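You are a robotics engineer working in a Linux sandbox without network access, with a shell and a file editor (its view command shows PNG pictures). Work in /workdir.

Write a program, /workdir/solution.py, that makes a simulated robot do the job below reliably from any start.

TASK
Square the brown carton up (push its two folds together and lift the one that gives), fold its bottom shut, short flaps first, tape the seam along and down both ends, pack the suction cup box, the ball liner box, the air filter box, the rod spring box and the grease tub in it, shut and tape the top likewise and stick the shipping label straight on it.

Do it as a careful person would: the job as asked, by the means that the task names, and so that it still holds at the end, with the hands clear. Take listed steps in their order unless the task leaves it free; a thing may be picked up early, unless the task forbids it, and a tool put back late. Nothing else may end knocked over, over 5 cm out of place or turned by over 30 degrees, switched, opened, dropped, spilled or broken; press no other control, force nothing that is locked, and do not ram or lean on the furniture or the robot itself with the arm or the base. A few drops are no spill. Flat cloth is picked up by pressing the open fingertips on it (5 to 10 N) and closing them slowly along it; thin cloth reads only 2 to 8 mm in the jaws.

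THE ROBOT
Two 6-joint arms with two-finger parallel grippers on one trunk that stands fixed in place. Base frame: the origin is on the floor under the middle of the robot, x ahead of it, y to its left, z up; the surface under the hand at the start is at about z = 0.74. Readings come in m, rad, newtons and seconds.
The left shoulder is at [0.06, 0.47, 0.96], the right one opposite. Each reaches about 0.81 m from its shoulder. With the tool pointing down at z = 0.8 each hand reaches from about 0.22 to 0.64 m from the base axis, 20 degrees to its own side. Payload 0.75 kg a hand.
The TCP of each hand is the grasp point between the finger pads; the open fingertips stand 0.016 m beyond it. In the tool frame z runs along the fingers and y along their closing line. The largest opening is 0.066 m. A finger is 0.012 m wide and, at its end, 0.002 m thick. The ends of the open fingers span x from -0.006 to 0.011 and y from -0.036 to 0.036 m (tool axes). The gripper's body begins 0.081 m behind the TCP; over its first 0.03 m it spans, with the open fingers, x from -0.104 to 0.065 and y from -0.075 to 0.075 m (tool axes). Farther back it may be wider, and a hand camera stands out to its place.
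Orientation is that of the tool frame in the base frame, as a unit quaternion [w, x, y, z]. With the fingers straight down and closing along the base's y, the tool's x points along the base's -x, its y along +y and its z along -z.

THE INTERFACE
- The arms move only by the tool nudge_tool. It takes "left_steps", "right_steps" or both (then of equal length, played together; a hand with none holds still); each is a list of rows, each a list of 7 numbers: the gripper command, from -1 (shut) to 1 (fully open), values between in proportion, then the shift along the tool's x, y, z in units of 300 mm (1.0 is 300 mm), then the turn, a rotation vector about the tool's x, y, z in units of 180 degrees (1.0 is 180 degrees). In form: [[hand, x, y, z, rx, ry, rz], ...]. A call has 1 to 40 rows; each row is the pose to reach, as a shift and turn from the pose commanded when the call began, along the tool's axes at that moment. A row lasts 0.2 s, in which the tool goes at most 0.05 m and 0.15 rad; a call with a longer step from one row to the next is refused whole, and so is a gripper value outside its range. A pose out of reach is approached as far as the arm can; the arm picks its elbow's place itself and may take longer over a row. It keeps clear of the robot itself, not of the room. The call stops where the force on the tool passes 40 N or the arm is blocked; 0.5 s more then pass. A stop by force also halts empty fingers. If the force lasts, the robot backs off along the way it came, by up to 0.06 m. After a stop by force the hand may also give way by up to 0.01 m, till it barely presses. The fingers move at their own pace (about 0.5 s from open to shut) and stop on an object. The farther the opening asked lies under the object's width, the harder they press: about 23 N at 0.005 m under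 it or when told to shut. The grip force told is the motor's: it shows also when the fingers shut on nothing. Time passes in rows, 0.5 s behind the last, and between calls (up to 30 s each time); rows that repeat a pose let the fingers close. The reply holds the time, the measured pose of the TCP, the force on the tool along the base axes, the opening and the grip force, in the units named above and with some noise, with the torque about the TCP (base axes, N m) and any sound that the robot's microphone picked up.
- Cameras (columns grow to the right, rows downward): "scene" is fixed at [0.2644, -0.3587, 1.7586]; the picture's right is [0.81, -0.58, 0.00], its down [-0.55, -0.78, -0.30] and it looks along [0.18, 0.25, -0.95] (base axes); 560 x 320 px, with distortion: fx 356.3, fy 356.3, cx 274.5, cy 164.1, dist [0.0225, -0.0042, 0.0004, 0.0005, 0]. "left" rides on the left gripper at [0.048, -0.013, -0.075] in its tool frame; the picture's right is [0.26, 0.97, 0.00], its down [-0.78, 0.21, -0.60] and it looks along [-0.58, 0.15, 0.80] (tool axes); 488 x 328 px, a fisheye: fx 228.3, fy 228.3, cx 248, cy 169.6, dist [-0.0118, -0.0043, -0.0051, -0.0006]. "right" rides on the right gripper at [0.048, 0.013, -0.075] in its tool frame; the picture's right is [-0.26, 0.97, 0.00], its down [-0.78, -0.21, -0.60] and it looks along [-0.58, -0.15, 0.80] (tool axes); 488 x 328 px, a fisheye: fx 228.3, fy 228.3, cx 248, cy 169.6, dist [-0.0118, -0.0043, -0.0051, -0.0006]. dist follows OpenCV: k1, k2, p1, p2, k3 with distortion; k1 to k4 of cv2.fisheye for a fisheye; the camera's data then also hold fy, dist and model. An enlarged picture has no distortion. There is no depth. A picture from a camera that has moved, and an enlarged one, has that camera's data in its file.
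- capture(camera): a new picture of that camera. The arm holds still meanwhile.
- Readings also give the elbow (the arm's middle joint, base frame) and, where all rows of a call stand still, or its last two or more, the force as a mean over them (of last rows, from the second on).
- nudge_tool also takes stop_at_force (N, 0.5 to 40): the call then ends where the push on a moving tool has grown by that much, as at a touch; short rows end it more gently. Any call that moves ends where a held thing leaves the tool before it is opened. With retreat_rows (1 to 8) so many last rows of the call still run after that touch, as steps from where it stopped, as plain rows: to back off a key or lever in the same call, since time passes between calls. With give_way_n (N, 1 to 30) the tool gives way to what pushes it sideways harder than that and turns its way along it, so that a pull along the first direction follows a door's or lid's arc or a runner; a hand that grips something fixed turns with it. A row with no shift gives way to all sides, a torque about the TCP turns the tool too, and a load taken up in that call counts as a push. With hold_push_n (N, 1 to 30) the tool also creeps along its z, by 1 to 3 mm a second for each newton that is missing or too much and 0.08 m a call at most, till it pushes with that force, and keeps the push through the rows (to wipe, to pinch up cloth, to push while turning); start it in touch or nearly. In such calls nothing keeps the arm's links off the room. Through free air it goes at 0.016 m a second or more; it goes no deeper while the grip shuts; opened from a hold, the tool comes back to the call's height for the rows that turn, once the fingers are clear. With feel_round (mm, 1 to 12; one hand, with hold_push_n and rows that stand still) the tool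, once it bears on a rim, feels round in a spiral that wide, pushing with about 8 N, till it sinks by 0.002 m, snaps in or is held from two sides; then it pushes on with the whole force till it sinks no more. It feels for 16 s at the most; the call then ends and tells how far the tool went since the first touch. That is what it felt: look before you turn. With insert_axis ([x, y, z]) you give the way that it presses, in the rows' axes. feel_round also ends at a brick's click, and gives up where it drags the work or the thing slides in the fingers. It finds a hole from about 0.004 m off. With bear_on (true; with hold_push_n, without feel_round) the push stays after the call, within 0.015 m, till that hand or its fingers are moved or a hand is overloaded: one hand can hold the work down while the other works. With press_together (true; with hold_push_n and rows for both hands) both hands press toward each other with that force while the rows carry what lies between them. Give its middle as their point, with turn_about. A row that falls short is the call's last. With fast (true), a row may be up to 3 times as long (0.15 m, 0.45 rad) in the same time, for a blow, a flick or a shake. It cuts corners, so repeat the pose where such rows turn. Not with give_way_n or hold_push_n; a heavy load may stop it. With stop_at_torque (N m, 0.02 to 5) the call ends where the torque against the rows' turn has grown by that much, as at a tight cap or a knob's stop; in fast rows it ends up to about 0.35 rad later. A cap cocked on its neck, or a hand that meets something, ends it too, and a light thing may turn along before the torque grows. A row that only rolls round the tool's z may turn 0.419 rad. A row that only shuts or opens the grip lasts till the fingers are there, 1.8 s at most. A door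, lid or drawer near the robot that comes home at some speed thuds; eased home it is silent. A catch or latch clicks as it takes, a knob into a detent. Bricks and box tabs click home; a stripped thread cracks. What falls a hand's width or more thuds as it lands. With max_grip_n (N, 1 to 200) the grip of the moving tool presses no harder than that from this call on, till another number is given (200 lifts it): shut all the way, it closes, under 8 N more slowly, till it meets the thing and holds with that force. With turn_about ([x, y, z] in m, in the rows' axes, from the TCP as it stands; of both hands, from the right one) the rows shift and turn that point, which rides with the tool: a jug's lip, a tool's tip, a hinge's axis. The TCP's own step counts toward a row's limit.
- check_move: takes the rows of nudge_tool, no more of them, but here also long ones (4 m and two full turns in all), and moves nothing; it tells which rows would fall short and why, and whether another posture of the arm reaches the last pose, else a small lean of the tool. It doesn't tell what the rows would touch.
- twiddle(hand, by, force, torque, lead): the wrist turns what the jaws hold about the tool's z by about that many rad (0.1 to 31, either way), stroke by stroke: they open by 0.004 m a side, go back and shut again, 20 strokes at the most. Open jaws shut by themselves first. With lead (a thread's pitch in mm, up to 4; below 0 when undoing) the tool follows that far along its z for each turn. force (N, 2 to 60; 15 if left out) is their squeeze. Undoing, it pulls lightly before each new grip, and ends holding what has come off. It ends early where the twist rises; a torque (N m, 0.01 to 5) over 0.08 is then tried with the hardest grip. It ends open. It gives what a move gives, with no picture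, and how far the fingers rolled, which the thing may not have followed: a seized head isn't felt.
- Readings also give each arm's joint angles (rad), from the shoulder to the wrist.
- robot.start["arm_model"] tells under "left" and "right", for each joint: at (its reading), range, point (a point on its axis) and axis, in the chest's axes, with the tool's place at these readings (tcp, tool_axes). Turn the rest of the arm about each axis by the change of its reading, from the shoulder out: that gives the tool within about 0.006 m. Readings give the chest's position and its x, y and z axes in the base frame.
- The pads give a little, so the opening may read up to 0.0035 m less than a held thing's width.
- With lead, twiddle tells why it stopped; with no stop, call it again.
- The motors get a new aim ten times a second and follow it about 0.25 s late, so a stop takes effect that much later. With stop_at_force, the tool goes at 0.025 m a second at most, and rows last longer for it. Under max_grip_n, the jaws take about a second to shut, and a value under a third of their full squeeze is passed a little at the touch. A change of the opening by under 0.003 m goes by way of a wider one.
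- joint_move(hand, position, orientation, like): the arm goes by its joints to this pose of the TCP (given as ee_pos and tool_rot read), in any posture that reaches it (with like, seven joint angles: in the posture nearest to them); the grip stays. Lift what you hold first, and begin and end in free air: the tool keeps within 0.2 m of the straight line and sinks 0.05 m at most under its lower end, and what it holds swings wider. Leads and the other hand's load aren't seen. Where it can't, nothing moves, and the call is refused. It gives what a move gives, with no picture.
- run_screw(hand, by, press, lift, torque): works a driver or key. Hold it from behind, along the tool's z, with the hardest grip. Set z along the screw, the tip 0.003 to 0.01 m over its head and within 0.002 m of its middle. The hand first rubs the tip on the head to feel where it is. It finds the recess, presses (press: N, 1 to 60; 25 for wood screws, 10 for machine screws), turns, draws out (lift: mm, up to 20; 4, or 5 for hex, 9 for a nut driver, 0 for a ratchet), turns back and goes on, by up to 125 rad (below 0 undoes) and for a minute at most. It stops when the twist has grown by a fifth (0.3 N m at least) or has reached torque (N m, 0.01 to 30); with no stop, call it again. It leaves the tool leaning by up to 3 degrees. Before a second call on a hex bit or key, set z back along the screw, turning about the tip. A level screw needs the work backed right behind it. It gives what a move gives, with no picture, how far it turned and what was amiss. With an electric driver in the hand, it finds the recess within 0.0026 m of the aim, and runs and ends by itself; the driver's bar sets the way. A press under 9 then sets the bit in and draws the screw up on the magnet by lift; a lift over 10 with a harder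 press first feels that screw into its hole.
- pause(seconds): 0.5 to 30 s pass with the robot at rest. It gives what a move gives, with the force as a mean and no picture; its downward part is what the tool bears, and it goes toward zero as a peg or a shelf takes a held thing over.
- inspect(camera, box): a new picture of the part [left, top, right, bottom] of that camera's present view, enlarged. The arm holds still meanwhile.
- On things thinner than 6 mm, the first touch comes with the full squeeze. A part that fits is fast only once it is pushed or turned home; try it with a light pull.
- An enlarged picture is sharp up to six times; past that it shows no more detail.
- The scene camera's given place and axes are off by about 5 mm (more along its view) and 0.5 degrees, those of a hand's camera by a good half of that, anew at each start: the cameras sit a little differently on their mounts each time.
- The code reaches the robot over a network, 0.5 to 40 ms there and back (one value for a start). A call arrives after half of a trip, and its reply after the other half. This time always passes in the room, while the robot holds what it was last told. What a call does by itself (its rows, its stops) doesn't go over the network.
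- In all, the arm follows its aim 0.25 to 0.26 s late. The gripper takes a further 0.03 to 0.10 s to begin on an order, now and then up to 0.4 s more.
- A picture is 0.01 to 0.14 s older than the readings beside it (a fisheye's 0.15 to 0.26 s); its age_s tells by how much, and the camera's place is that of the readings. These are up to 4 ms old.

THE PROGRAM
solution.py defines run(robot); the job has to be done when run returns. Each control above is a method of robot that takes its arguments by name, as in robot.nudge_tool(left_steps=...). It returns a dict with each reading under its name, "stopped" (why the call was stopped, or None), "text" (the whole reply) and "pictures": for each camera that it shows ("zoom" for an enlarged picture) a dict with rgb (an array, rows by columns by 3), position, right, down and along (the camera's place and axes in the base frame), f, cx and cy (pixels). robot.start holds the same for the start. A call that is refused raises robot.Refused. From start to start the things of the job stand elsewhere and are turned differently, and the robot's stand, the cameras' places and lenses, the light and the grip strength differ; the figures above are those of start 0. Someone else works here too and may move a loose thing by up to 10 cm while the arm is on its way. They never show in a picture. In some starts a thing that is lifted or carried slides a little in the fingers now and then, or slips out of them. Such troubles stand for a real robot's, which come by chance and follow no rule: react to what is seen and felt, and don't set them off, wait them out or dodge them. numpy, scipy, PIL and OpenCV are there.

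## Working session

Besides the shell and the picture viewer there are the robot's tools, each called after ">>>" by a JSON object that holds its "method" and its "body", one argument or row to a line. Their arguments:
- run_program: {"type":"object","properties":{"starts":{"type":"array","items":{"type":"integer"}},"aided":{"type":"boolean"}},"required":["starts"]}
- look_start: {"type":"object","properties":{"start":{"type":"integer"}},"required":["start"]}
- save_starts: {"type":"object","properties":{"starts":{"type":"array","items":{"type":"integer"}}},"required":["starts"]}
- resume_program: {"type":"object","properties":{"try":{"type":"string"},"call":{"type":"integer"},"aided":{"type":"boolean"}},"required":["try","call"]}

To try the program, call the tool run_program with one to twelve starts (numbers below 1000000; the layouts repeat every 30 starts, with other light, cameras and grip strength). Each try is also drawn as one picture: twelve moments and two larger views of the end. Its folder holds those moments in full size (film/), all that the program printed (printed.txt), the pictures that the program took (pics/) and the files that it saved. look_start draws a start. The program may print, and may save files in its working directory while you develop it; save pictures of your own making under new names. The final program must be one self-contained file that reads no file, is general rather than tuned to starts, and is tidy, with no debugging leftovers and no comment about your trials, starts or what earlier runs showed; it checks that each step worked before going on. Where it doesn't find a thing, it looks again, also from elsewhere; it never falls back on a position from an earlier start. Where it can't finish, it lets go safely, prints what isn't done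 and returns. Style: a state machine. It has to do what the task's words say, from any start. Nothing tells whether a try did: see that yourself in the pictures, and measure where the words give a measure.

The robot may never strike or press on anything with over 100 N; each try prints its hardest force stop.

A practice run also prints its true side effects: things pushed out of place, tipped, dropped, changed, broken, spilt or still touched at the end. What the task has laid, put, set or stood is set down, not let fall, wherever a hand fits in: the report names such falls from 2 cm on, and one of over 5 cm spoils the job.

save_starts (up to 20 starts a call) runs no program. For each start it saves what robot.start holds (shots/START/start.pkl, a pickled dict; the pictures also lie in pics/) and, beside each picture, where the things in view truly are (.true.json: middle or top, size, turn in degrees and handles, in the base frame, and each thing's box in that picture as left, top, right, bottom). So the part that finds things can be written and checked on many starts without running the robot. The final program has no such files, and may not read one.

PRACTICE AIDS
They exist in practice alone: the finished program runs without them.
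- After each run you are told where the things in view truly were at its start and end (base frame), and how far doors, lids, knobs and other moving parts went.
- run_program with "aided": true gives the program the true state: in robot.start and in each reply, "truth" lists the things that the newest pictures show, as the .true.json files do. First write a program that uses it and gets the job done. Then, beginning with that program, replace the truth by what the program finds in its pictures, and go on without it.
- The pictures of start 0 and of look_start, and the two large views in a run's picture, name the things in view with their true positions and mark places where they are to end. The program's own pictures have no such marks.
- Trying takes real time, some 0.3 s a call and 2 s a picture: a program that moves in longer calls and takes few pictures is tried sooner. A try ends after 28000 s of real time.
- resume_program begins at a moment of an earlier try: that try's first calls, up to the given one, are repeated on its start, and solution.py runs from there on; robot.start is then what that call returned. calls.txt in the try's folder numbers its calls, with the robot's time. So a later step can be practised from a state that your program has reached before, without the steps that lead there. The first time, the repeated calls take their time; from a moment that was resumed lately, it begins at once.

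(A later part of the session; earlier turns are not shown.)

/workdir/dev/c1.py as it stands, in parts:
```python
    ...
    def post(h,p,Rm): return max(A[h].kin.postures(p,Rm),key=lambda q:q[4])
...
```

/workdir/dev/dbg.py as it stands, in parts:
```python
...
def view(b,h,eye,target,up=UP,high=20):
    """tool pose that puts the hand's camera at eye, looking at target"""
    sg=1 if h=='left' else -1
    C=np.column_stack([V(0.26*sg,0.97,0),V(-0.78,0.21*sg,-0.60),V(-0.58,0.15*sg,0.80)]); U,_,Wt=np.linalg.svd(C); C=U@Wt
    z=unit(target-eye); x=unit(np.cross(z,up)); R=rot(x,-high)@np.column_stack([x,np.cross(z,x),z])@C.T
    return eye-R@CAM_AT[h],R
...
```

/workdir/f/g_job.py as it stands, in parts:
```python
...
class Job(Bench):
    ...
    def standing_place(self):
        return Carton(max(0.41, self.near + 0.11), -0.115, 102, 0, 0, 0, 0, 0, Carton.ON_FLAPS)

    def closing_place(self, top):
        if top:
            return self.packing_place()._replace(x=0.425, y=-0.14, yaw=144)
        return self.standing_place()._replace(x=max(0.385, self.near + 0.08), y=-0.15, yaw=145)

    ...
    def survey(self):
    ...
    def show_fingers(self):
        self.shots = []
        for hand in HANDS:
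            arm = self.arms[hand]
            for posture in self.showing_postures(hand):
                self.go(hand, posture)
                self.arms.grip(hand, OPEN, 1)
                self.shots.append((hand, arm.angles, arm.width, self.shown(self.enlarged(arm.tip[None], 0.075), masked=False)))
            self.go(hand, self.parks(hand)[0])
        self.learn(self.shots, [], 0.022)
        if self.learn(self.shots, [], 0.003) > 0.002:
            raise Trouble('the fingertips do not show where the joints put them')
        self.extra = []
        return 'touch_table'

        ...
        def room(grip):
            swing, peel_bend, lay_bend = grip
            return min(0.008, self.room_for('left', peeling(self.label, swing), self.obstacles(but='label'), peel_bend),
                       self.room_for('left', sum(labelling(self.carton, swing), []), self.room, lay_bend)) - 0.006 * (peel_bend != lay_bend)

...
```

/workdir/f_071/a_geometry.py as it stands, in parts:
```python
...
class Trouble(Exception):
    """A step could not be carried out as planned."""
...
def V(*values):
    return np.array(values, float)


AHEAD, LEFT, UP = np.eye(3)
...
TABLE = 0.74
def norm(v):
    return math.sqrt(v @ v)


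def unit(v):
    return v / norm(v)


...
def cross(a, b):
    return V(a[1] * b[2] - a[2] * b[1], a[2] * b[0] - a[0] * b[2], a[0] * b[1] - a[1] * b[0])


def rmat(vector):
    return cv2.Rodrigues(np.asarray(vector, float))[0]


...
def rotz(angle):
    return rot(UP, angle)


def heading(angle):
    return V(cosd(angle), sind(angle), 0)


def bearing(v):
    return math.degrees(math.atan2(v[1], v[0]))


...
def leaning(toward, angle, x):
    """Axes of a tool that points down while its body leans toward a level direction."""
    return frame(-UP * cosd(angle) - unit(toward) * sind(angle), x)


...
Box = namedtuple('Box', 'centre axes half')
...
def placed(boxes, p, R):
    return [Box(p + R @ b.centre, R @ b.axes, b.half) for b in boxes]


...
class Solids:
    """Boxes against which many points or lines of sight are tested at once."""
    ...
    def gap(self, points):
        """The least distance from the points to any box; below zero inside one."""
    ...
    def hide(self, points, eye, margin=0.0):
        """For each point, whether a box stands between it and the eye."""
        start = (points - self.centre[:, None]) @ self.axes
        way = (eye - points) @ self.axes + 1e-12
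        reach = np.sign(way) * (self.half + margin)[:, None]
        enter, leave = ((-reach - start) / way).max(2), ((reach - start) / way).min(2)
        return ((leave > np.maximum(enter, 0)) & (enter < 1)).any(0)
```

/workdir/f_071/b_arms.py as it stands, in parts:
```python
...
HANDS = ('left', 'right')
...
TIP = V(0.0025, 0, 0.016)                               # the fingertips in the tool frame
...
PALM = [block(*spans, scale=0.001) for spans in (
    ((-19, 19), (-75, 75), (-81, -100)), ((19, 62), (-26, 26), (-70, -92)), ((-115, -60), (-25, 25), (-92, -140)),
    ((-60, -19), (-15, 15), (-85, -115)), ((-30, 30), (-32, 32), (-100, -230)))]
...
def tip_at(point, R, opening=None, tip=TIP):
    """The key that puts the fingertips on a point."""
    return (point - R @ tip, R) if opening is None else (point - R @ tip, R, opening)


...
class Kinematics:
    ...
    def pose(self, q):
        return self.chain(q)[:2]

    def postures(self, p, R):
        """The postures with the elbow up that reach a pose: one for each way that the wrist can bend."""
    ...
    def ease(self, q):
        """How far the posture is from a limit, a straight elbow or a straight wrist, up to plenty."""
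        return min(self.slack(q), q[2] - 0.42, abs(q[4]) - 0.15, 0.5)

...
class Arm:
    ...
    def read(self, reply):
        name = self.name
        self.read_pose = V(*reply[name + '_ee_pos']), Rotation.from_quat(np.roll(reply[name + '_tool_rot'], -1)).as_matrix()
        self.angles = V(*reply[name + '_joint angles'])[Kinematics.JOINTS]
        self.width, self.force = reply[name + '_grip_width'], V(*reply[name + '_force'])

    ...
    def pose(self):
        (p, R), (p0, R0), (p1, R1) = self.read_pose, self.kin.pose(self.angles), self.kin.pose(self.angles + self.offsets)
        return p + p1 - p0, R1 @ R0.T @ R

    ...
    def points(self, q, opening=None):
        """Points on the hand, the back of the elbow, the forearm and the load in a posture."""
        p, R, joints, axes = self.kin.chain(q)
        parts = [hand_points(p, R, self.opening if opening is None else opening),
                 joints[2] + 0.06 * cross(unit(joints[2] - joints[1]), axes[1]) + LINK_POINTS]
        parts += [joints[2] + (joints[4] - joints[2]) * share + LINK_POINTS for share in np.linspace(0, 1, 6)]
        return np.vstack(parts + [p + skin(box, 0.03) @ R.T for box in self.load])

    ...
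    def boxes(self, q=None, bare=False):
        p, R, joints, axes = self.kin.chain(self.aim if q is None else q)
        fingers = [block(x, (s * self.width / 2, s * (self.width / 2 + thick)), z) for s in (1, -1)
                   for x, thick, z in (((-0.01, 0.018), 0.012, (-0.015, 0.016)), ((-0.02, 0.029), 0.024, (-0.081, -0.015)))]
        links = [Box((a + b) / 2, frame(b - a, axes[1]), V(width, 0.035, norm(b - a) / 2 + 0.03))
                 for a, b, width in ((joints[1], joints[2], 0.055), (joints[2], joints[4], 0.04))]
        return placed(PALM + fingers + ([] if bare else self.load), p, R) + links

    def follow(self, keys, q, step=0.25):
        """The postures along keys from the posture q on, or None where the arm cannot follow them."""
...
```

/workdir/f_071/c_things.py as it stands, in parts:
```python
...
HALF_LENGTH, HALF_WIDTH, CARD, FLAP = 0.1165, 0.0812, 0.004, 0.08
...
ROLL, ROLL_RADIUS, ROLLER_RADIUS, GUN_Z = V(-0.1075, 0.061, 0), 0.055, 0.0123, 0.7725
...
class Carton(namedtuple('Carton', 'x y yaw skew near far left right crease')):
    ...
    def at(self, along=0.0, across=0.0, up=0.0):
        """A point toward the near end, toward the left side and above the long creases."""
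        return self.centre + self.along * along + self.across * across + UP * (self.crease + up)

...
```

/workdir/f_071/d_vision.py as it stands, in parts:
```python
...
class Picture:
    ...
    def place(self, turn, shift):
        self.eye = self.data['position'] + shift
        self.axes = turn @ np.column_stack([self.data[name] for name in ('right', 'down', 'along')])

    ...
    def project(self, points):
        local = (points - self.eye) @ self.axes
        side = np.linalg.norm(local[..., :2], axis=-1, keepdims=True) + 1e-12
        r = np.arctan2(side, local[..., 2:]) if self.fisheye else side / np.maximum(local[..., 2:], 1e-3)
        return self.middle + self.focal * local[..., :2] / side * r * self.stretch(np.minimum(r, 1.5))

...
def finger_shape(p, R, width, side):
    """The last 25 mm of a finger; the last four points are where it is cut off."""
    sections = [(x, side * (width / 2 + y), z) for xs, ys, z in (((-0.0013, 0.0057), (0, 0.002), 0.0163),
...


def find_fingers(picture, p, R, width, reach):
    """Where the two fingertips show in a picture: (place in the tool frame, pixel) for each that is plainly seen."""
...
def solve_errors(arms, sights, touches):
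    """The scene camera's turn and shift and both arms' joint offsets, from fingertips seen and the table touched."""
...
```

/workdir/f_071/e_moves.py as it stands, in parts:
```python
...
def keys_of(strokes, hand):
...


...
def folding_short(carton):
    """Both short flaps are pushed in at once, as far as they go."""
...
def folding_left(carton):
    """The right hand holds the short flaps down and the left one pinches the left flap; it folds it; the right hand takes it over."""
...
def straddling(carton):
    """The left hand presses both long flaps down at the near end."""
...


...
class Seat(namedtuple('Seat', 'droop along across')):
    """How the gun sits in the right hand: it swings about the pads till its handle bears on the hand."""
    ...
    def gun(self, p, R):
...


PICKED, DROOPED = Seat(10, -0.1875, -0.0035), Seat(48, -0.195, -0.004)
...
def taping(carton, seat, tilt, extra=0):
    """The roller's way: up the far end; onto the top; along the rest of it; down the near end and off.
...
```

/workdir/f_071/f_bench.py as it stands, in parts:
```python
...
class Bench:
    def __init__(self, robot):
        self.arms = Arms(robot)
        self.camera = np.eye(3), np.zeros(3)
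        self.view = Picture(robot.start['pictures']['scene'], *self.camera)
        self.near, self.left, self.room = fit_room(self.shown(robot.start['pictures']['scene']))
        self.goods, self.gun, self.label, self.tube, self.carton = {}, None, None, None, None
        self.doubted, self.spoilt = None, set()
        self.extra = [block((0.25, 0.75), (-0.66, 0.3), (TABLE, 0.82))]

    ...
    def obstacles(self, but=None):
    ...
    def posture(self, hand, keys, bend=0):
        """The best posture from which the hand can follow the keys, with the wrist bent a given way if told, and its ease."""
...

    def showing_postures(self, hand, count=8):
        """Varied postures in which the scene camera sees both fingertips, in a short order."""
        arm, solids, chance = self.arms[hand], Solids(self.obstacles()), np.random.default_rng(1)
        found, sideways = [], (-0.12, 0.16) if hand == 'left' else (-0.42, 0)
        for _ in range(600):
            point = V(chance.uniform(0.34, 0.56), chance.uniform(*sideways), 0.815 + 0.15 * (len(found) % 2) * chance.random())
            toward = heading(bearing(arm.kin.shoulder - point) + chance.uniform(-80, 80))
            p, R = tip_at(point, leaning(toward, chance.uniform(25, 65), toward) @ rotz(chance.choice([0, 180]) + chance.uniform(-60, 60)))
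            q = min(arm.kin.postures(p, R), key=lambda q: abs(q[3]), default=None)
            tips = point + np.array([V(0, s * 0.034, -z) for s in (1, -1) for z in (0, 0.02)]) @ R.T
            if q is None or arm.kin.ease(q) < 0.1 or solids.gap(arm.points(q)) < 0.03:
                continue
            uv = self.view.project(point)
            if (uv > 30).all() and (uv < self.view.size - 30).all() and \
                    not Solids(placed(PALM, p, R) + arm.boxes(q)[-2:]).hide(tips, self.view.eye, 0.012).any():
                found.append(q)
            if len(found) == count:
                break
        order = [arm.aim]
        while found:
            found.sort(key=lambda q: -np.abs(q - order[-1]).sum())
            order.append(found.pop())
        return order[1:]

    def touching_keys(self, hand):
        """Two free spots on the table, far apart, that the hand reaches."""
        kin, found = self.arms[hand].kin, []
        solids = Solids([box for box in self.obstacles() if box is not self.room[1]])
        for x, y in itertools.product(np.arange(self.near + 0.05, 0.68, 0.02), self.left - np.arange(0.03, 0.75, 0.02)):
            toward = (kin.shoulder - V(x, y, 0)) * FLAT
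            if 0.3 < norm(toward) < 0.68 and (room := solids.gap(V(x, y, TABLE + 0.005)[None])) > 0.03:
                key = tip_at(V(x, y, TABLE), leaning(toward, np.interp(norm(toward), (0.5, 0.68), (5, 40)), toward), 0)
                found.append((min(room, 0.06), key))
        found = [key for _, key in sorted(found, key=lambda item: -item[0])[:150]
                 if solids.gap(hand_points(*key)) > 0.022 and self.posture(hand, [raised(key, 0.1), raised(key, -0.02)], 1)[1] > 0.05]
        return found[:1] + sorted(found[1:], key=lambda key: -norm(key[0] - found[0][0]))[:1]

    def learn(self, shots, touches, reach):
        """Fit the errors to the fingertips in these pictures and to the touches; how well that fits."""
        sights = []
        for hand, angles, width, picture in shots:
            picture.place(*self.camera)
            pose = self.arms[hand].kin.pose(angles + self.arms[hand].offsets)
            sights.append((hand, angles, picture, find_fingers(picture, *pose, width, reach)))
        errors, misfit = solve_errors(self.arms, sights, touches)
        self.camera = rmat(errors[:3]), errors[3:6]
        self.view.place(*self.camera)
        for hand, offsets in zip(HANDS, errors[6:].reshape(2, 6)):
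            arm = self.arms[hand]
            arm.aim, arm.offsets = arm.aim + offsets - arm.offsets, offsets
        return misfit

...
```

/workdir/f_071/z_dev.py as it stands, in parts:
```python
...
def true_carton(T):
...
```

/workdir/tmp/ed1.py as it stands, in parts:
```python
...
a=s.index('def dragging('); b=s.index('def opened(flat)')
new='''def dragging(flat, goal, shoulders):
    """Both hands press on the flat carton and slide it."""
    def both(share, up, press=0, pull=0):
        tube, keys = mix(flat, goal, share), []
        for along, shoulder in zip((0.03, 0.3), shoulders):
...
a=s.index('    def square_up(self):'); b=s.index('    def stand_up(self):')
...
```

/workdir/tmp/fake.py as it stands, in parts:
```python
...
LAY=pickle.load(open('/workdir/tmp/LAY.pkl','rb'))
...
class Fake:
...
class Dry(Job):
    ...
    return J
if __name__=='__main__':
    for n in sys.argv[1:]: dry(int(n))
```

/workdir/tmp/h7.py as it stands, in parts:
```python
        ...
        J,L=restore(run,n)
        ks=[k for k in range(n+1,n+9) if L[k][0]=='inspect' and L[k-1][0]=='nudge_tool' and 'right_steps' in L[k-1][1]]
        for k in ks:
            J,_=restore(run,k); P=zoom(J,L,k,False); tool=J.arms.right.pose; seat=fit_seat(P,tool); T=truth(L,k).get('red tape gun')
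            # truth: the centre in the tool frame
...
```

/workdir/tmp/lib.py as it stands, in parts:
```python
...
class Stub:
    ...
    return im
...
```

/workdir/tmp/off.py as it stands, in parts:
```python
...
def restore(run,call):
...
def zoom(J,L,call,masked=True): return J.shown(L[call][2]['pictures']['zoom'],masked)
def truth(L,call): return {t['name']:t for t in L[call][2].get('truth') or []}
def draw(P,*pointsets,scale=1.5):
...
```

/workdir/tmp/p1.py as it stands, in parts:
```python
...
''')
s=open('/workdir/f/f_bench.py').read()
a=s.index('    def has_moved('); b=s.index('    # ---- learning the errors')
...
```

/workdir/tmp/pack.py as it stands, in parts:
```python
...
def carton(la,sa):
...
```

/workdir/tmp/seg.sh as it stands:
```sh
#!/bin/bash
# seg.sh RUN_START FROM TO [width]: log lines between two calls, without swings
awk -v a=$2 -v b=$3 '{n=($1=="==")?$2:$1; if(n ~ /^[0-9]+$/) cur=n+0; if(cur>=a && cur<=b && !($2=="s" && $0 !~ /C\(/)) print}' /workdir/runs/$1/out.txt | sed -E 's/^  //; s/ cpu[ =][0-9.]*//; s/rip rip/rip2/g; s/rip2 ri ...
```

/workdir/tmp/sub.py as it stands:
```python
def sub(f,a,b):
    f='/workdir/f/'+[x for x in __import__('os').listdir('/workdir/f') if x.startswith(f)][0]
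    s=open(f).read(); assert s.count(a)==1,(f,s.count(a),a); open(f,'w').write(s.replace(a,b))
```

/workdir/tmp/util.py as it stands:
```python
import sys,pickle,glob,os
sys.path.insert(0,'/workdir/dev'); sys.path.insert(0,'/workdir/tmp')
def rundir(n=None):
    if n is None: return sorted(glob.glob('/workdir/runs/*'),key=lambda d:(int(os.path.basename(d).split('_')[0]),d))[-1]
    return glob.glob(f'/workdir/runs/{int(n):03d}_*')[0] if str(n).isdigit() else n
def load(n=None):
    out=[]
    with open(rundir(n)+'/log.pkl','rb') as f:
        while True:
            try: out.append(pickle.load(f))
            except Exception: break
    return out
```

```bash
cd /workdir; grep -h LEARN runs/07[01]_start*/out.txt | grep -c '\[0. 0. 0. 0. 0. 0.\]'; cat > tmp/h8.py <<'E'
from off import *
ims=[]
for run in ['071_start%d'%n for n in (5,8,11,6,3,2,19,4)]:
    txt=open(f'/workdir/runs/{run}/out.txt').read().split('\n')
    marks={l.split()[2]:int(l.split()[1]) for l in txt[::-1] if l.startswith('== ')}
    lo,hi=marks['show_fingers'],marks['touch_table']
    J,L=restore(run,lo); out=[]
    for k in range(lo+1,hi):
        if L[k][0]=='inspect':
            h='left' if 'left_steps' in L[k-1][1] else 'right'
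            J,_=restore(run,k); P=zoom(J,L,k,False); a=J.arms[h]
            f=find_fingers(P,*a.pose,a.width,0.022); out.append(f'{h[0]}{len(f)}')
            if h=='right' and len(ims)<12 and out[-2][0]=='l' or (h=='right' and run[-2:]=='t5' and len(ims)<4): ims.append(draw(P,*[finger_shape(*a.pose,a.width,s) for s in (1,-1)],scale=0.8))
    print(run,J.view.eye.round(2),' '.join(out))
while len(ims)%4: ims.append(ims[0]*0)
cv2.imwrite('a.png',np.vstack([np.hstack(ims[i:i+4]) for i in range(0,len(ims),4)]))
E
cd tmp; python3 h8.py
```

```text
14
071_start5 [ 0.19 -0.46  1.78] l2 l1 l1 l1 l2 l1 l1 l1
071_start8 [ 0.36 -0.33  1.76] l2 l2 l1 l2 l2 l1 l2 l1
071_start11 [ 0.11 -0.44  2.09] l2 l2 l1 l1 l2 l1 l2 l1
071_start6 [0.29 0.05 1.82] l2 l2 l2 l2 r2 r2 r2 r2 r2 r2 r2 r2
071_start3 [0.26 0.07 1.79] l2 l2 l2 l2 r2 r2 r2 r2 r2 r2 r2 r2
071_start2 [0.33 0.06 1.79] l2 l2 l2 l2 r2 r2 r2 r2 r2 r2 r2 r2
071_start19 [ 0.12 -0.01  2.11] l2 l2 r2 r2 r2 r2 r2 r2 r2 r2
071_start4 [ 0.3  -0.2   1.79] l2 l2 l1 l2 l2 l2 l2 l1 r2 r2 r2 r2 r2 r2
```

```bash
cd /workdir; cat > tmp/h9.py <<'E'
from fake import *
def job(n):
    L=LAY[n]; room=[Box(*b) for b in (LAY[4] if n in (12,14) else L)['room']]; left={7:0.28}.get(n,L['left'])
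    if n==7: room[:4]=[Box(*b) for b in LAY[6]['room'][:4]]
    lib.fit_room=lambda p:(L['near'],left,room)
    F=Fake(n); J=Dry(F); J.L=L; J.log=[]; J.cpu={}; F.job=J; J.state='x'; J.survey(); return J
sig=np.r_[[0.007]*3,0.005,0.005,0.009,np.tile([0.012,0.012,0.012,0.035,0.035,0.035],2)]/0.7
def jac(f):
    x=np.zeros(18); return np.array([(f(x+1e-5*e)-f(x))/1e-5 for e in np.eye(18)]).T
def evaluate(J,post):
    rows=[]
    for i,h in enumerate(HANDS):
        for q in post[h]:
            def f(x):
                p,R=J.arms[h].kin.pose(q+x[6+6*i:12+6*i]); J.view.place(rmat(x[:3]),x[3:6])
                return np.concatenate([J.view.project(p+R@V(0.002,s*0.033,0.012))*norm(p-J.view.eye)/J.view.focal[0]/0.0006 for s in (1,-1)])
            rows.append(jac(f))
        for key in J.touching_keys(h):
            q=J.posture(h,[key],1)[0]
            rows.append(jac(lambda x:V(J.arms[h].kin.pose(q+x[6+6*i:12+6*i])[0][2]/0.0008)))
    J.view.place(np.eye(3),np.zeros(3))
    A=np.vstack(rows); C=np.linalg.inv(A.T@A+np.diag(sig**-2.)); out=[]
    c=J.closing_place(False)._replace(left=0,right=0)
    def err(h,keys,bend,pt):
        i=HANDS.index(h); q=J.posture(h,keys,bend)[0]; e=[]
        for q in J.arms[h].follow(keys,q)[::2]:
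            def f(x):
                p,R=J.arms[h].kin.pose(q+x[6+6*i:12+6*i]); P=p+R@pt
                J.view.place(np.eye(3),np.zeros(3)); uv=J.view.project(P); J.view.place(rmat(x[:3]),x[3:6])
                return np.r_[(J.view.project(P)-0)*norm(P-J.view.eye)/J.view.focal[0],P[2]]
            G=jac(f); e.append(np.sqrt(np.trace(G@C@G.T)))
        J.view.place(np.eye(3),np.zeros(3)); return max(e)*1000
    roller=DROOPED.gun(np.zeros(3),np.eye(3))[0]
    return [err('right',keys_of(sum(taping(c,DROOPED,0),[]),'right'),1,roller),err('right',keys_of(folding_short(J.standing_place()),'right'),0,TIP),
            err('left',keys_of(sum(folding_left(c),[]),'left'),-1,TIP),err('left',keys_of(straddling(c),'left'),1,TIP)]
if __name__=='__main__':
  for n in map(int,sys.argv[1:]):
    J=job(n); t=time.process_time(); post={h:J.showing_postures(h) for h in HANDS}; t=time.process_time()-t
    trav=sum(np.abs(np.diff([J.arms[h].aim]+post[h],axis=0)).max(1).sum() for h in HANDS)
    print(n,J.view.eye.round(2),[len(p) for p in post.values()],np.round(evaluate(J,post),1),f'cpu {t:.1f} travel {trav:.0f}',flush=True)
E
cd tmp; python3 h9.py 0 1 3 5 8 11 19 4 12 23
```

```text
0 [ 0.26 -0.36  1.76] [8, 0] [36.5 25.2  3.8  3.9] cpu 1.0 travel 14
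1 [ 0.16 -0.1   1.77] [6, 8] [2.9 2.  2.8 3.2] cpu 1.1 travel 21
3 [0.26 0.07 1.79] [4, 8] [3.4 1.5 4.7 4.4] cpu 0.7 travel 18
5 [ 0.19 -0.46  1.78] [8, 0] [36.2 25.   4.1  4. ] cpu 1.0 travel 10
8 [ 0.36 -0.33  1.76] [8, 0] [36.  24.9  3.4  3.6] cpu 0.9 travel 12
11 [ 0.11 -0.44  2.09] [8, 0] [35.5 24.3  3.1  3.5] cpu 1.0 travel 12
19 [ 0.12 -0.01  2.11] [2, 8] [3.  2.2 7.7 7.1] cpu 1.0 travel 17
4 [ 0.3  -0.2   1.79] [8, 6] [3.7 2.8 2.2 2.5] cpu 1.0 travel 21
12 [ 0.   -0.17  1.76] [8, 8] [3.1 1.7 2.7 2.5] cpu 0.5 travel 18
23 [ 0.24 -0.39  1.76] [8, 0] [35.5 24.2  3.6  3.9] cpu 0.8 travel 12
```

```bash
cd /workdir; python3 - <<'E'
import re
s=open('f/f_bench.py').read()
a=s.index("    def showing_postures"); b=s.index("    def touching_keys")
new='''    def showing_postures(self, hand, count=9):
        """Varied postures in which the scene camera sees both fingertips, in a short order."""
        arm, solids = self.arms[hand], Solids(self.obstacles())
        found, sideways = [], (-0.16, 0.18) if hand == 'left' else (-0.46, 0.04)
        for _ in range(4000):
            point = self.chance.uniform((0.3, sideways[0], 0.815), (0.6, sideways[1], 1.02))
            toward = heading(bearing(arm.kin.shoulder - point) + self.chance.uniform(-130, 130))
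            p, R = tip_at(point, leaning(toward, self.chance.uniform(25, 95), toward) @ rotz(self.chance.uniform(-180, 180)))
            uv, sight = self.view.project(point), unit(self.view.eye - point) @ R
            if (uv < 30).any() or (uv > self.view.size - 30).any() or abs(sight[1]) > 0.6:
                continue
            q = min(arm.kin.postures(p, R), key=lambda q: abs(q[3]), default=None)
            if q is None or arm.kin.ease(q) < 0.1 or solids.gap(arm.points(q)) < 0.03:
                continue
            tips = point + np.array([V(0, s * 0.034, -z) for s in (1, -1) for z in (0, 0.02)]) @ R.T
            if not Solids(placed(PALM, p, R) + arm.boxes(q)[-2:]).hide(tips, self.view.eye, 0.012).any():
                found.append(q)
            if len(found) == 4 * count:
                break
        chosen, order = found[:1], [arm.aim]
        for _ in range(min(count, len(found)) - 1):
            chosen.append(max(found, key=lambda q: min(norm((q - other) * V(3, 3, 3, 1, 1, 0.3)) for other in chosen)))
        while chosen:
            chosen.sort(key=lambda q: -np.abs(q - order[-1]).max())
            order.append(chosen.pop())
        return order[1:]

'''
s=s[:a]+new+s[b:]
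s=s.replace("        self.doubted, self.spoilt = None, set()\n","        self.doubted, self.spoilt, self.chance = None, set(), np.random.default_rng(1)\n")
open('f/f_bench.py','w').write(s)
E
cd tmp; python3 h9.py 0 1 3 5 8 11 19 4 12 23
```

```text
0 [ 0.26 -0.36  1.76] [9, 9] [1.6 0.9 0.9 1. ] cpu 0.5 travel 36
1 [ 0.16 -0.1   1.77] [9, 9] [1.8 1.  1.3 1.4] cpu 0.6 travel 37
3 [0.26 0.07 1.79] [9, 9] [2.2 1.  0.9 1. ] cpu 0.4 travel 35
5 [ 0.19 -0.46  1.78] [9, 9] [1.6 0.9 1.  1. ] cpu 0.5 travel 37
8 [ 0.36 -0.33  1.76] [9, 9] [1.6 1.  0.9 1. ] cpu 0.5 travel 36
11 [ 0.11 -0.44  2.09] [9, 9] [1.5 0.8 0.8 1. ] cpu 0.5 travel 35
19 [ 0.12 -0.01  2.11] [9, 9] [1.7 1.1 1.8 1.9] cpu 0.5 travel 39
4 [ 0.3  -0.2   1.79] [9, 9] [1.7 0.8 1.  1.1] cpu 0.5 travel 37
12 [ 0.   -0.17  1.76] [9, 9] [1.8 0.9 1.2 1.3] cpu 0.6 travel 37
23 [ 0.24 -0.39  1.76] [9, 9] [1.5 0.9 0.9 1. ] cpu 0.4 travel 35
```

```bash
cd /workdir; python3 - <<'E'
import sys; sys.path.insert(0,'tmp')
from sub import sub
sub('f_',"""            if (uv < 30).any() or (uv > self.view.size - 30).any() or abs(sight[1]) > 0.6:
                continue
""","""            ground = point + (point - self.view.eye) * (point[2] - TABLE) / (self.view.eye - point)[2]
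            if (uv < 30).any() or (uv > self.view.size - 30).any() or abs(sight[1]) > 0.6 or sight[2] > 0.2 or \\
                    ground[0] < self.near + 0.04:
                continue
""")
sub('f_',"""        errors, misfit = solve_errors(self.arms, sights, touches)
""","""        if reach < 0.005 and min(sum(len(sight[3]) for sight in sights if sight[0] == hand) for hand in HANDS) < 8:
            raise Trouble('too few fingertips were seen')
        errors, misfit = solve_errors(self.arms, sights, touches)
""")
sub('g_',"""        self.learn(self.shots, [], 0.022)
""","""        for reach in (0.028, 0.012):
            self.learn(self.shots, [], reach)
""")
E
bash tmp/seg.sh 071_start6 277 293 170; bash tmp/seg.sh 071_start19 240 305 170
```

```text
277 R (456 -503 878) lag(4 1 4) w50 
== 277 turn_over t=488
279 SEE carton (394 -145) yaw 139 skew 5 flaps [90. 90. 90. 90.] ERR (40 -29) 0.1 q 0.26
284 L (298 -74 928) lag(7 -17 71) F(-1 8 36) w0 | R (497 -235 856) w66 
285 L (318 -94 928) lag(3 -17 71) F(-2 9 29) w0 | R (475 -216 853) F(9 2 -1) w66 
turn_over: the carton is not between the hands
286 L (318 -95 928) lag(4 -18 71) F(-3 9 31) w12 
287 L (279 -63 934) w12 
290 R (474 -215 854) w66 
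291 R (486 -226 950) w66 
== 292 turn_over t=512
293 SEE carton (362 -117) yaw 139 skew 4 flaps [90. 90. 90. 90.] ERR (7 -1) 0.4 q 0.37
240 R (153 22 973) lag(-9 1 -6) F(-6 10 -6) w22 rip >> C(391 -152 916)148 GUN(176 -11 982)-35/90
241 R (155 22 925) lag(-8 1 0) w22 rip2 >> GUN(178 -11 933)-35/90
242 R (160 23 1109) lag(-2 2 -6) w22 snap >> GUN(182 -11 1099)-36/89
243 R (362 -113 1218) lag(0 1 -4) F(-3 -3 -9) w22 >> GUN(375 -140 1189)-39/88
ROLL rrrs
244 SEE carton (398 -156) yaw 148 skew -2 flaps [90. 90. 90. 90.] ERR (7 -3) 0.3 q 0.41
WAY (0, 55)
245 R (530 -223 1155) lag(2 -4 -1) F(-7 -3 -8) w22 >> GUN(540 -247 1122)-44/88
246 R (531 -220 1157) w22 >> GUN(541 -243 1124)-40/89
247 R (563 -238 1045) F(-8 -1 -6) w22 >> GUN(566 -257 1007)-163/88
248 R (531 -212 1044) lag(-8 13 -3) F(12 -2 -2) w23 >> GUN(540 -234 1007)-46/88
249 R (512 -198 1098) lag(-10 17 -3) F(8 -1 -6) w23 rip2 >> C(386 -150 916)147 GUN(525 -221 1063)-37/89
ROLL rr
250 R (497 -201 1094) lag(1 -2 -16) F(8 4 0) w22 >> GUN(509 -226 1062)-43/87
251 R (437 -170 1095) lag(9 -14 -15) F(10 1 -1) w23 >> C(351 -119 916)141 GUN(452 -198 1065)-42/87
ROLL 
253 R (221 -27 1072) lag(-2 -1 -6) w24 rip snap >> C(313 -73 916)133 GUN(245 -63 1062)-41/80
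ROLL rs
254 R (128 33 983) lag(-1 0 4) w22 >> GUN(154 -3 996)-35/90
255 R (176 6 980) lag(10 -4 1) w22 >> GUN(200 -30 994)-36/90
256 R (178 8 941) lag(12 -2 15) F(0 0 12) w28 >> GUN(199 -28 968)-41/73
257 R (159 14 1109) lag(-7 3 -6) w22 >> GUN(182 -32 1095)-40/85
258 R (367 -116 1219) F(-3 -5 -10) w22 >> GUN(379 -154 1183)-47/84
ROLL 
259 L (416 -111 994) lag(-1 0 -5) w0 
260 R (317 -200 1345) F(1 0 -8) w22 >> GUN(334 -228 1304)-10/101
262 R (503 -489 964) w22 >> GUN(546 -455 951)18/38
263 R (402 -507 756) w22 >> GUN(452 -479 775)11/4
264 R (400 -508 755) w50 >> GUN(451 -482 769)12/0
265 R (401 -508 878) lag(2 2 4) w50 
== 265 turn_over t=474
267 SEE carton (374 -134) yaw 133 skew -6 flaps [90. 90. 90. 90.] ERR (60 -61) 0.1 q 0.23
272 L (288 -54 926) lag(7 -18 69) F(0 5 37) w0 | R (468 -234 857) w66 
STOP stopped in row 3 (left hand): the force on the tool passed its limit at 40 N (the readings are from after the 
273 L (288 -62 927) w12 | R (462 -231 854) w66 >> C(315 -76 916)134
turn_over: stopped in row 3 (left hand): the force on the tool passed its limit at 40 N (the readings are from after the stop); the commanded pose is now the measured one
274 L (289 -60 929) w24 
275 L (257 -43 1011) lag(2 2 10) w24 
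278 R (464 -230 858) lag(2 1 4) w66 
279 R (476 -243 958) lag(2 -1 8) w66
== 280 turn_over t=497
281 SEE carton (343 -101) yaw 133 skew -7 flaps [90. 90. 90. 90.] ERR (28 -26) 0.8 q 0.25
STOP stopped in row 4 (left hand): the force on the tool passed its limit at 42 N (the readings are from after the 
285 L (260 -17 926) w0 | R (436 -202 861) w66 >> C(314 -78 916)134
turn_over: stopped in row 4 (left hand): the force on the tool passed its limit at 42 N (the readings are from after the stop); the commanded pose is now the measured one
286 L (259 -17 930) lag(0 -1 4) w12 >> C(319 -74 916)134
287 L (227 1 1010) lag(1 1 8) w12 
290 R (438 -200 872) lag(2 2 11) w66 
291 R (447 -209 976) lag(-1 3 18) w66
== 292 turn_over t=517
293 SEE carton (323 -76) yaw 134 skew -4 flaps [90. 90. 90. 90.] ERR (4 -2) 0.1 q 0.42
297 L (230 23 855) w0 | R (419 -175 857) w66 
298 L (237 2 854) lag(-12 2 -1) F(-8 17 6) w0 | R (415 -172 853) lag(18 -19 -2) F(13 -5 -1) w66 >> C(319 -83 916)134
299 L (316 -17 917) lag(-1 4 -8) w0 | R (433 -234 921) lag(15 -25 -4) F(10 -9 -2) w66 >> C(372 -124 974)118
301 L (319 -14 917) lag(2 7 -8) w0 | R (431 -234 921) lag(14 -24 -3) F(11 -8 -2) w66 >> C(316 -142 903)113 rt5
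302 L (341 -66 832) lag(-4 5 -7) F(-6 15 2) w0 | R (489 -262 839) lag(12 -23 0) w66 >> C(361 -194 825)124
303 L (343 -69 813) lag(-2 2 6) F(-7 15 9) w0 | R (491 -265 808) lag(15 -26 1) F(3 -8 2) w66 >> C(364 -199 823)124
304 L (327 -45 808) w0 | R (496 -264 811) w66 >> C(359 -191 823)126 rt2
305 L (319 -37 928) w0 | R (501 -272 928) w66 
== 305 spread t=544
```

```bash
cd /workdir; cat > tmp/h10.py <<'E'
from off import *
for run in ['071_start%d'%n for n in (3,12,2,4,14,6,19,23)]:
    txt=open(f'/workdir/runs/{run}/out.txt').read().split('\n')
    marks=[(int(l.split()[1]),l.split()[2]) for l in txt if l.startswith('== ')]
    hi=[n for n,s in marks if s=='spread'][0]; print(run)
    for k in range(hi-8,hi-2):
        J,L=restore(run,k); T=truth(L,k); ins=T.get('brown carton inside'); w=T.get('brown carton')
        l,r=J.arms.left,J.arms.right; ax=unit(l.tip-r.tip); s=''
        if ins:
            d=V(*ins['top'])-r.tip; d-=ax*(d@ax); side=cross(UP,ax); s=f"inside off axis {norm(d)*1000:.0f} at {math.degrees(math.atan2(d@side,d[2])):.0f} yaw {ins['yaw']%180:.0f}"
        y=r.pose[1][:,1]; side=cross(UP,ax)
        print('  ',k,f'span {norm(l.tip-r.tip)*1000:.0f} axis {bearing(ax):.0f}/{math.degrees(math.asin(ax[2])):.0f} hand turn {math.degrees(math.atan2(y@side,y[2])):.0f} y.ax {math.degrees(math.asin(y@ax)):.1f} FL {l.force@ax:.0f} FR {r.force@ax:.0f} w {r.width*1000:.0f}',s)
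E
cd tmp; python3 h10.py
```

```text
071_start3
   311 span 273 axis 145/-0 hand turn -90 y.ax -0.5 FL -1 FR 6 w 66 inside off axis 60 at -2 yaw 145
   312 span 246 axis 145/0 hand turn -90 y.ax -2.3 FL 16 FR -14 w 66 inside off axis 61 at -1 yaw 145
   313 span 245 axis 118/-2 hand turn -80 y.ax -2.2 FL 3 FR -13 w 66 inside off axis 55 at -2 yaw 118
   314 span 244 axis 116/-2 hand turn 73 y.ax 0.1 FL 4 FR -13 w 66 inside off axis 62 at 116 yaw 113
   315 span 244 axis 116/-2 hand turn 89 y.ax 0.2 FL 5 FR -13 w 66 inside off axis 62 at 134 yaw 114
   316 span 244 axis 127/-1 hand turn 91 y.ax 1.8 FL 17 FR -6 w 66 inside off axis 59 at 127 yaw 124
071_start12
   308 span 272 axis 147/-0 hand turn -90 y.ax 0.3 FL -1 FR 6 w 66 inside off axis 59 at 2 yaw 147
   309 span 245 axis 148/0 hand turn -90 y.ax -2.2 FL 14 FR -14 w 66 inside off axis 60 at 0 yaw 148
   310 span 243 axis 117/-2 hand turn -80 y.ax -1.7 FL 1 FR -12 w 66 inside off axis 54 at -1 yaw 118
   311 span 242 axis 115/-2 hand turn 73 y.ax -0.8 FL 2 FR -11 w 66 inside off axis 56 at 131 yaw 113
   312 span 242 axis 115/-1 hand turn 90 y.ax -0.6 FL 4 FR -11 w 66 inside off axis 56 at 149 yaw 113
   313 span 242 axis 125/-2 hand turn 90 y.ax -0.5 FL 12 FR -5 w 66 inside off axis 56 at 149 yaw 123
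071_start2
   266 span 273 axis 147/0 hand turn -90 y.ax -0.4 FL -2 FR 8 w 66 inside off axis 59 at 4 yaw 146
   267 span 245 axis 146/0 hand turn -90 y.ax -1.9 FL 16 FR -16 w 66 inside off axis 61 at 4 yaw 147
   268 span 243 axis 117/-1 hand turn -80 y.ax -1.3 FL 1 FR -12 w 66 inside off axis 53 at 3 yaw 118
   269 span 242 axis 116/-1 hand turn 73 y.ax -0.3 FL 3 FR -11 w 66 inside off axis 57 at 127 yaw 114
   270 span 242 axis 116/-1 hand turn 89 y.ax -0.1 FL 2 FR -11 w 66 inside off axis 55 at 144 yaw 114
   271 span 243 axis 126/-1 hand turn 90 y.ax 0.0 FL 15 FR -5 w 66 inside off axis 56 at 144 yaw 124
071_start4
   317 span 271 axis 147/-1 hand turn -90 y.ax 0.2 FL 1 FR 7 w 66 inside off axis 60 at -2 yaw 147
   318 span 246 axis 148/0 hand turn -90 y.ax -2.3 FL 14 FR -15 w 66 inside off axis 61 at -3 yaw 148
   319 span 244 axis 118/-1 hand turn -80 y.ax -2.2 FL 3 FR -12 w 66 inside off axis 53 at -5 yaw 118
   320 span 243 axis 116/-2 hand turn 73 y.ax -0.2 FL 3 FR -12 w 66 inside off axis 54 at 124 yaw 113
   321 span 243 axis 116/-1 hand turn 89 y.ax -0.0 FL 4 FR -13 w 66 inside off axis 54 at 142 yaw 114
   322 span 244 axis 127/-2 hand turn 91 y.ax 2.0 FL 14 FR -5 w 66 
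071_start14
   381 span 273 axis 134/0 hand turn -90 y.ax -0.1 FL -0 FR -0 w 66 inside off axis 60 at 1 yaw 132
   382 span 249 axis 136/1 hand turn -90 y.ax -3.2 FL 17 FR -12 w 66 inside off axis 62 at 0 yaw 133
   383 span 247 axis 118/-1 hand turn -80 y.ax -2.6 FL 6 FR -13 w 66 inside off axis 54 at -2 yaw 117
   384 span 246 axis 116/-2 hand turn 73 y.ax 0.5 FL 3 FR -12 w 66 inside off axis 57 at 120 yaw 112
   385 span 246 axis 116/-1 hand turn 90 y.ax 0.5 FL 5 FR -13 w 66 inside off axis 57 at 138 yaw 113
   386 span 246 axis 127/-3 hand turn 91 y.ax 1.0 FL 16 FR -6 w 66 inside off axis 55 at 137 yaw 123
071_start6
   298 span 273 axis 138/-0 hand turn -90 y.ax 0.1 FL -1 FR 4 w 66 inside off axis 60 at 5 yaw 139
   299 span 245 axis 140/0 hand turn -90 y.ax -2.5 FL 15 FR -12 w 66 inside off axis 62 at 6 yaw 139
   300 span 244 axis 118/-1 hand turn -80 y.ax -2.2 FL 4 FR -13 w 66 inside off axis 56 at 7 yaw 117
   301 span 244 axis 117/-2 hand turn 73 y.ax 0.5 FL 3 FR -12 w 66 inside off axis 65 at 113 yaw 113
   302 span 244 axis 117/-1 hand turn 90 y.ax 0.8 FL 5 FR -11 w 66 inside off axis 64 at 130 yaw 114
   303 span 243 axis 127/-2 hand turn 91 y.ax 2.0 FL 16 FR -6 w 66 inside off axis 63 at 119 yaw 123
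071_start19
   297 span 274 axis 134/-0 hand turn -90 y.ax 0.2 FL -2 FR -0 w 66 inside off axis 60 at 2 yaw 134
   298 span 249 axis 136/0 hand turn -90 y.ax -3.3 FL 17 FR -13 w 66 inside off axis 63 at 3 yaw 134
   299 span 247 axis 118/-1 hand turn -80 y.ax -3.1 FL 4 FR -13 w 66 inside off axis 55 at 1 yaw 118
   300 span 248 axis 117/-1 hand turn 73 y.ax 1.0 FL 7 FR -13 w 66 inside off axis 64 at 104 yaw 112
   301 span 247 axis 117/-1 hand turn 90 y.ax 1.8 FL 7 FR -12 w 66 inside off axis 63 at 105 yaw 113
   302 span 246 axis 127/-2 hand turn 90 y.ax 1.6 FL 15 FR -6 w 66 inside off axis 62 at 100 yaw 124
071_start23
   287 span 274 axis 138/-0 hand turn -90 y.ax 0.9 FL 0 FR 4 w 66 inside off axis 61 at 4 yaw 139
   288 span 249 axis 141/0 hand turn -90 y.ax -3.5 FL 15 FR -13 w 66 inside off axis 62 at 3 yaw 141
   289 span 250 axis 118/-1 hand turn -80 y.ax -3.8 FL 6 FR -14 w 66 inside off axis 53 at -1 yaw 119
   290 span 250 axis 117/-2 hand turn 73 y.ax 0.8 FL 6 FR -14 w 66 inside off axis 63 at 110 yaw 113
   291 span 250 axis 117/-2 hand turn 90 y.ax 1.4 FL 6 FR -12 w 66 inside off axis 61 at 122 yaw 114
   292 span 248 axis 127/-2 hand turn 90 y.ax 2.2 FL 17 FR -5 w 66 inside off axis 61 at 108 yaw 124
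```

```bash
cd /workdir; cat > tmp/h11.py <<'E'
from off import *
import re
for spec in sys.argv[1:]:
    run,idx=spec.split(':'); txt=open(f'/workdir/runs/{run}/out.txt').read().split('\n')
    marks=[(int(l.split()[1]),l.split()[2]) for l in txt if l.startswith('== ')]
    i=[i for i,(n,s) in enumerate(marks) if s=='tape'][int(idx)]; lo,hi=marks[i][0],marks[i+1][0]
    seg=txt[txt.index([l for l in txt if l.startswith(f'== {lo} tape')][0]):]
    seat=Seat(*map(float,re.findall(r'=(-?[\d.]+)',[l for l in seg if 'SEAT' in l][0])[:3])); print(spec,[round(v,3) for v in seat])
    see=[l for l in seg if 'SEE carton' in l][0]; k0=int(see.split()[0]); print(see[:90])
    for k in range(k0+2,min(hi,k0+21)):
        J,L=restore(run,k)
        if 'right_steps' not in L[k][1]: continue
        c,yaw,_=true_carton(truth(L,k)); C=J.carton._replace(x=c[0],y=c[1],yaw=yaw); a=J.arms.right
        p,R=seat.gun(*a.pose); T=truth(L,k).get('red tape gun'); d=p-C.at(up=CARD/2)
        e=(V(*T['centre'])-(p+R@(ROLL-V(0.0345,0.0077,0)))) if T else np.zeros(3)
        lean=math.degrees(math.atan2(-R[:,0]@C.along,-R[2,0])); snd=''.join(w[0] for l in L[k][2]['text'].split('\n') if l.startswith('heard') for w in l[7:].split(', '))
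        print(f"  {k} roller {d@C.along*1000:.0f} {d@C.across*1000:.0f} {d[2]*1000:.0f} lean {lean:.0f} F {a.force@C.along:.0f} {a.force[2]:.0f} w {a.width*1000:.0f} err {e@C.along*1000:.0f} {e@C.across*1000:.0f} {e[2]*1000:.0f} C {c[0]*1000:.0f} {c[1]*1000:.0f} {yaw:.0f} {snd}")
E
cd tmp; python3 h11.py 071_start3:1 071_start12:1 071_start14:0 071_start14:1 071_start4:1
```

```text
071_start3:1 [53.375, -0.198, -0.01]
  593 SEE carton (438 -140) yaw 148 skew 0 flaps [90. 90. 90. 90.] ERR (-3 -1) 0.1 true lt
  595 roller -151 -3 47 lean 14 F 2 -5 w 22 err -1 2 3 C 441 -140 148 
  596 roller -149 -3 46 lean 13 F 1 -4 w 22 err -1 2 2 C 441 -140 148 
  597 roller -148 -5 -61 lean 0 F 7 -6 w 22 err -1 3 3 C 441 -140 148 
  598 roller -109 -1 -65 lean 0 F -12 -3 w 23 err -6 3 4 C 441 -140 148 r
  599 roller -107 -0 -16 lean 6 F -10 -5 w 23 err -7 2 4 C 441 -140 148 srrr
  600 roller -116 -12 -13 lean 14 F -7 -2 w 22 err -5 3 3 C 441 -140 148 
  601 roller -44 -2 3 lean 16 F -3 4 w 23 err -6 3 4 C 441 -140 148 rr
  608 roller 80 -4 -1 lean 39 F -3 -0 w 22 err -4 3 4 C 441 -140 148 rrrrrr
  609 roller 114 -4 -2 lean 46 F -4 -2 w 22 err -3 2 3 C 441 -140 148 r
  610 roller 160 -7 -15 lean 71 F -6 -2 w 22 err -4 3 -1 C 441 -140 148 
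  611 roller 127 -5 -18 lean 71 F 9 -8 w 22 err -4 2 -3 C 441 -140 148 sr
  612 roller 124 -6 -62 lean 71 F 3 -1 w 22 err -3 3 -4 C 441 -140 148 rsr
  613 roller 165 -4 48 lean 55 F 1 -7 w 22 err -2 2 -4 C 441 -140 148 s
071_start12:1 [52.625, -0.195, -0.005]
  547 SEE carton (435 -141) yaw 144 skew 4 flaps [90. 90. 90. 90.] ERR (1 1) -0.6 true lt9
  549 roller -151 -4 44 lean 13 F 3 -6 w 22 err -0 -2 4 C 434 -142 145 
  550 roller -153 1 46 lean 14 F 1 -4 w 22 err 0 -3 3 C 434 -142 145 
  551 roller -150 1 -57 lean 0 F 4 -5 w 22 err -2 -3 4 C 434 -142 145 
  552 roller -118 1 -60 lean 1 F -10 -4 w 22 err -4 -2 4 C 434 -142 145 r
  553 roller -112 5 -3 lean 7 F -9 -2 w 22 err -3 -2 5 C 434 -142 145 srrrr
  554 roller -118 -5 -4 lean 14 F -6 -2 w 22 err -2 -2 4 C 434 -142 145 
  555 roller -41 1 4 lean 16 F -3 3 w 22 err -2 -2 4 C 434 -142 145 rrr
  561 roller 84 5 3 lean 38 F -3 0 w 22 err -0 -0 1 C 434 -142 145 rrrrrr
  562 roller 117 3 3 lean 45 F -4 -2 w 22 err -1 -0 1 C 434 -142 145 r
  563 roller 163 2 -12 lean 70 F -6 -2 w 22 err -1 1 -1 C 434 -142 145 
  564 roller 127 2 -15 lean 70 F 10 -5 w 22 err 0 -0 -1 C 434 -142 145 r
  565 roller 126 2 -60 lean 70 F 4 -1 w 22 err -1 -0 -2 C 434 -142 145 rsr
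  566 roller 165 2 52 lean 54 F 0 -7 w 22 err -0 -0 -2 C 434 -142 145 s
  567 roller 4 2 115 lean 24 F 0 -8 w 22 err 1 -1 1 C 434 -142 145 
071_start14:0 [52.25, -0.2, -0.006]
  333 SEE carton (390 -157) yaw 145 skew -2 flaps [90. 90. 90. 90.] ERR (-0 0) 0.2 true lb
  335 roller -150 1 45 lean 13 F 2 -9 w 22 err 4 -1 4 C 390 -157 145 
  336 roller -153 1 -55 lean 0 F 6 -7 w 22 err 3 -1 4 C 390 -157 145 
  337 roller -117 3 -56 lean 1 F -10 -3 w 22 err -1 -0 5 C 390 -157 145 
  338 roller -114 2 -5 lean 6 F -5 -6 w 23 err -1 0 5 C 390 -157 145 r
  339 roller -119 -4 -1 lean 14 F -6 -0 w 22 err -0 -0 3 C 390 -157 145 
  340 roller -44 0 8 lean 16 F -4 4 w 22 err 0 -0 3 C 390 -157 145 rrr
  346 roller 78 -0 7 lean 38 F -4 0 w 22 err -1 3 1 C 392 -155 145 rrrrrr
  347 roller 111 -3 6 lean 45 F -4 -2 w 22 err -2 3 1 C 392 -155 145 rr
  348 roller 157 -5 -11 lean 80 F -7 -3 w 22 err -2 6 -2 C 392 -155 145 
  349 roller 126 -1 -14 lean 80 F 12 -6 w 22 err -2 4 -4 C 394 -157 146 r
  350 roller 127 -1 -63 lean 80 F 2 -2 w 22 err -2 4 -3 C 395 -158 146 rr
  351 roller 167 -0 53 lean 54 F 1 -7 w 22 err 0 5 -4 C 395 -158 146 s
  352 roller 6 -2 122 lean 24 F 0 -9 w 22 err 3 1 -2 C 395 -158 146 
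071_start14:1 [56.125, -0.206, 0.0]
  704 SEE carton (435 -145) yaw 146 skew 2 flaps [90. 90. 90. 90.] ERR (-1 1) 1.4 true lt9
  706 roller -149 -1 42 lean 13 F 4 -6 w 22 err 2 -2 -1 C 436 -146 145 
  707 roller -152 3 49 lean 14 F 3 -6 w 22 err 2 -2 -0 C 436 -146 145 
  708 roller -151 1 -56 lean 0 F 6 -6 w 22 err 1 -3 1 C 436 -146 145 
  709 roller -111 3 -58 lean 0 F -10 -3 w 23 err -5 -1 1 C 436 -146 145 
  710 roller -111 5 -9 lean 6 F -10 -3 w 23 err -4 -1 1 C 436 -146 145 rsr
  711 roller -119 -5 -4 lean 13 F -6 -2 w 22 err -3 -1 -1 C 436 -146 145 
  712 roller -46 1 8 lean 16 F -3 4 w 22 err -3 -1 -1 C 436 -146 145 srr
  718 roller 77 -0 5 lean 38 F -3 0 w 22 err -5 1 -2 C 436 -146 145 rrrrrrr
  719 roller 114 -3 4 lean 46 F -5 -2 w 22 err -6 2 -1 C 436 -146 145 r
  720 roller 158 -5 -11 lean 70 F -6 -3 w 22 err -7 5 -4 C 436 -146 145 
  721 roller 125 -5 -15 lean 70 F 10 -7 w 23 err -7 7 -10 C 436 -146 145 sr
  722 roller 126 -4 -61 lean 70 F 2 -2 w 23 err -7 6 -9 C 437 -147 145 rsr
  723 roller 165 -4 54 lean 54 F 0 -8 w 23 err -4 7 -11 C 437 -147 145 s
  724 roller 5 -1 119 lean 24 F 0 -8 w 23 err 3 3 -9 C 437 -147 145 
071_start4:1 [53.75, -0.185, -0.009]
  594 SEE carton (419 -178) yaw 145 skew 7 flaps [90. 90. 90. 90.] ERR (-23 -36) -1.3 true
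  596 roller -152 -49 43 lean 13 F 4 -7 w 22 err 1 6 1 C 442 -142 146 
  597 roller -153 -49 45 lean 14 F 1 -5 w 22 err 1 5 1 C 442 -142 146 
  598 roller -150 -47 -55 lean 0 F 5 -4 w 22 err 0 5 0 C 442 -142 146 
  599 roller -119 -45 -58 lean 1 F -11 -3 w 22 err -2 5 1 C 442 -142 146 
  600 roller -116 -41 -4 lean 7 F -10 -3 w 22 err -2 5 1 C 442 -142 146 
  601 roller -118 -51 -4 lean 14 F -5 -3 w 22 err -2 5 1 C 442 -142 146 
  602 roller -41 -43 6 lean 16 F -2 4 w 22 err -1 5 2 C 442 -142 146 
  608 roller 74 -55 5 lean 39 F -3 0 w 22 err 1 4 -0 C 443 -129 143 
  609 roller 105 -55 4 lean 46 F -4 -1 w 22 err 1 3 0 C 443 -129 143 
  610 roller 151 -60 -10 lean 70 F -5 -2 w 22 err 0 2 -2 C 443 -129 143 
  611 roller 125 -59 -14 lean 70 F 9 -7 w 22 err -1 3 -3 C 454 -124 148 
  612 roller 124 -58 -58 lean 70 F 1 0 w 22 err 0 3 -4 C 454 -124 148 
  613 roller 165 -57 53 lean 54 F 1 -7 w 22 err 0 3 -3 C 454 -124 148 
  614 roller 6 -63 117 lean 24 F 1 -8 w 22 err 1 5 -1 C 454 -124 148 
```

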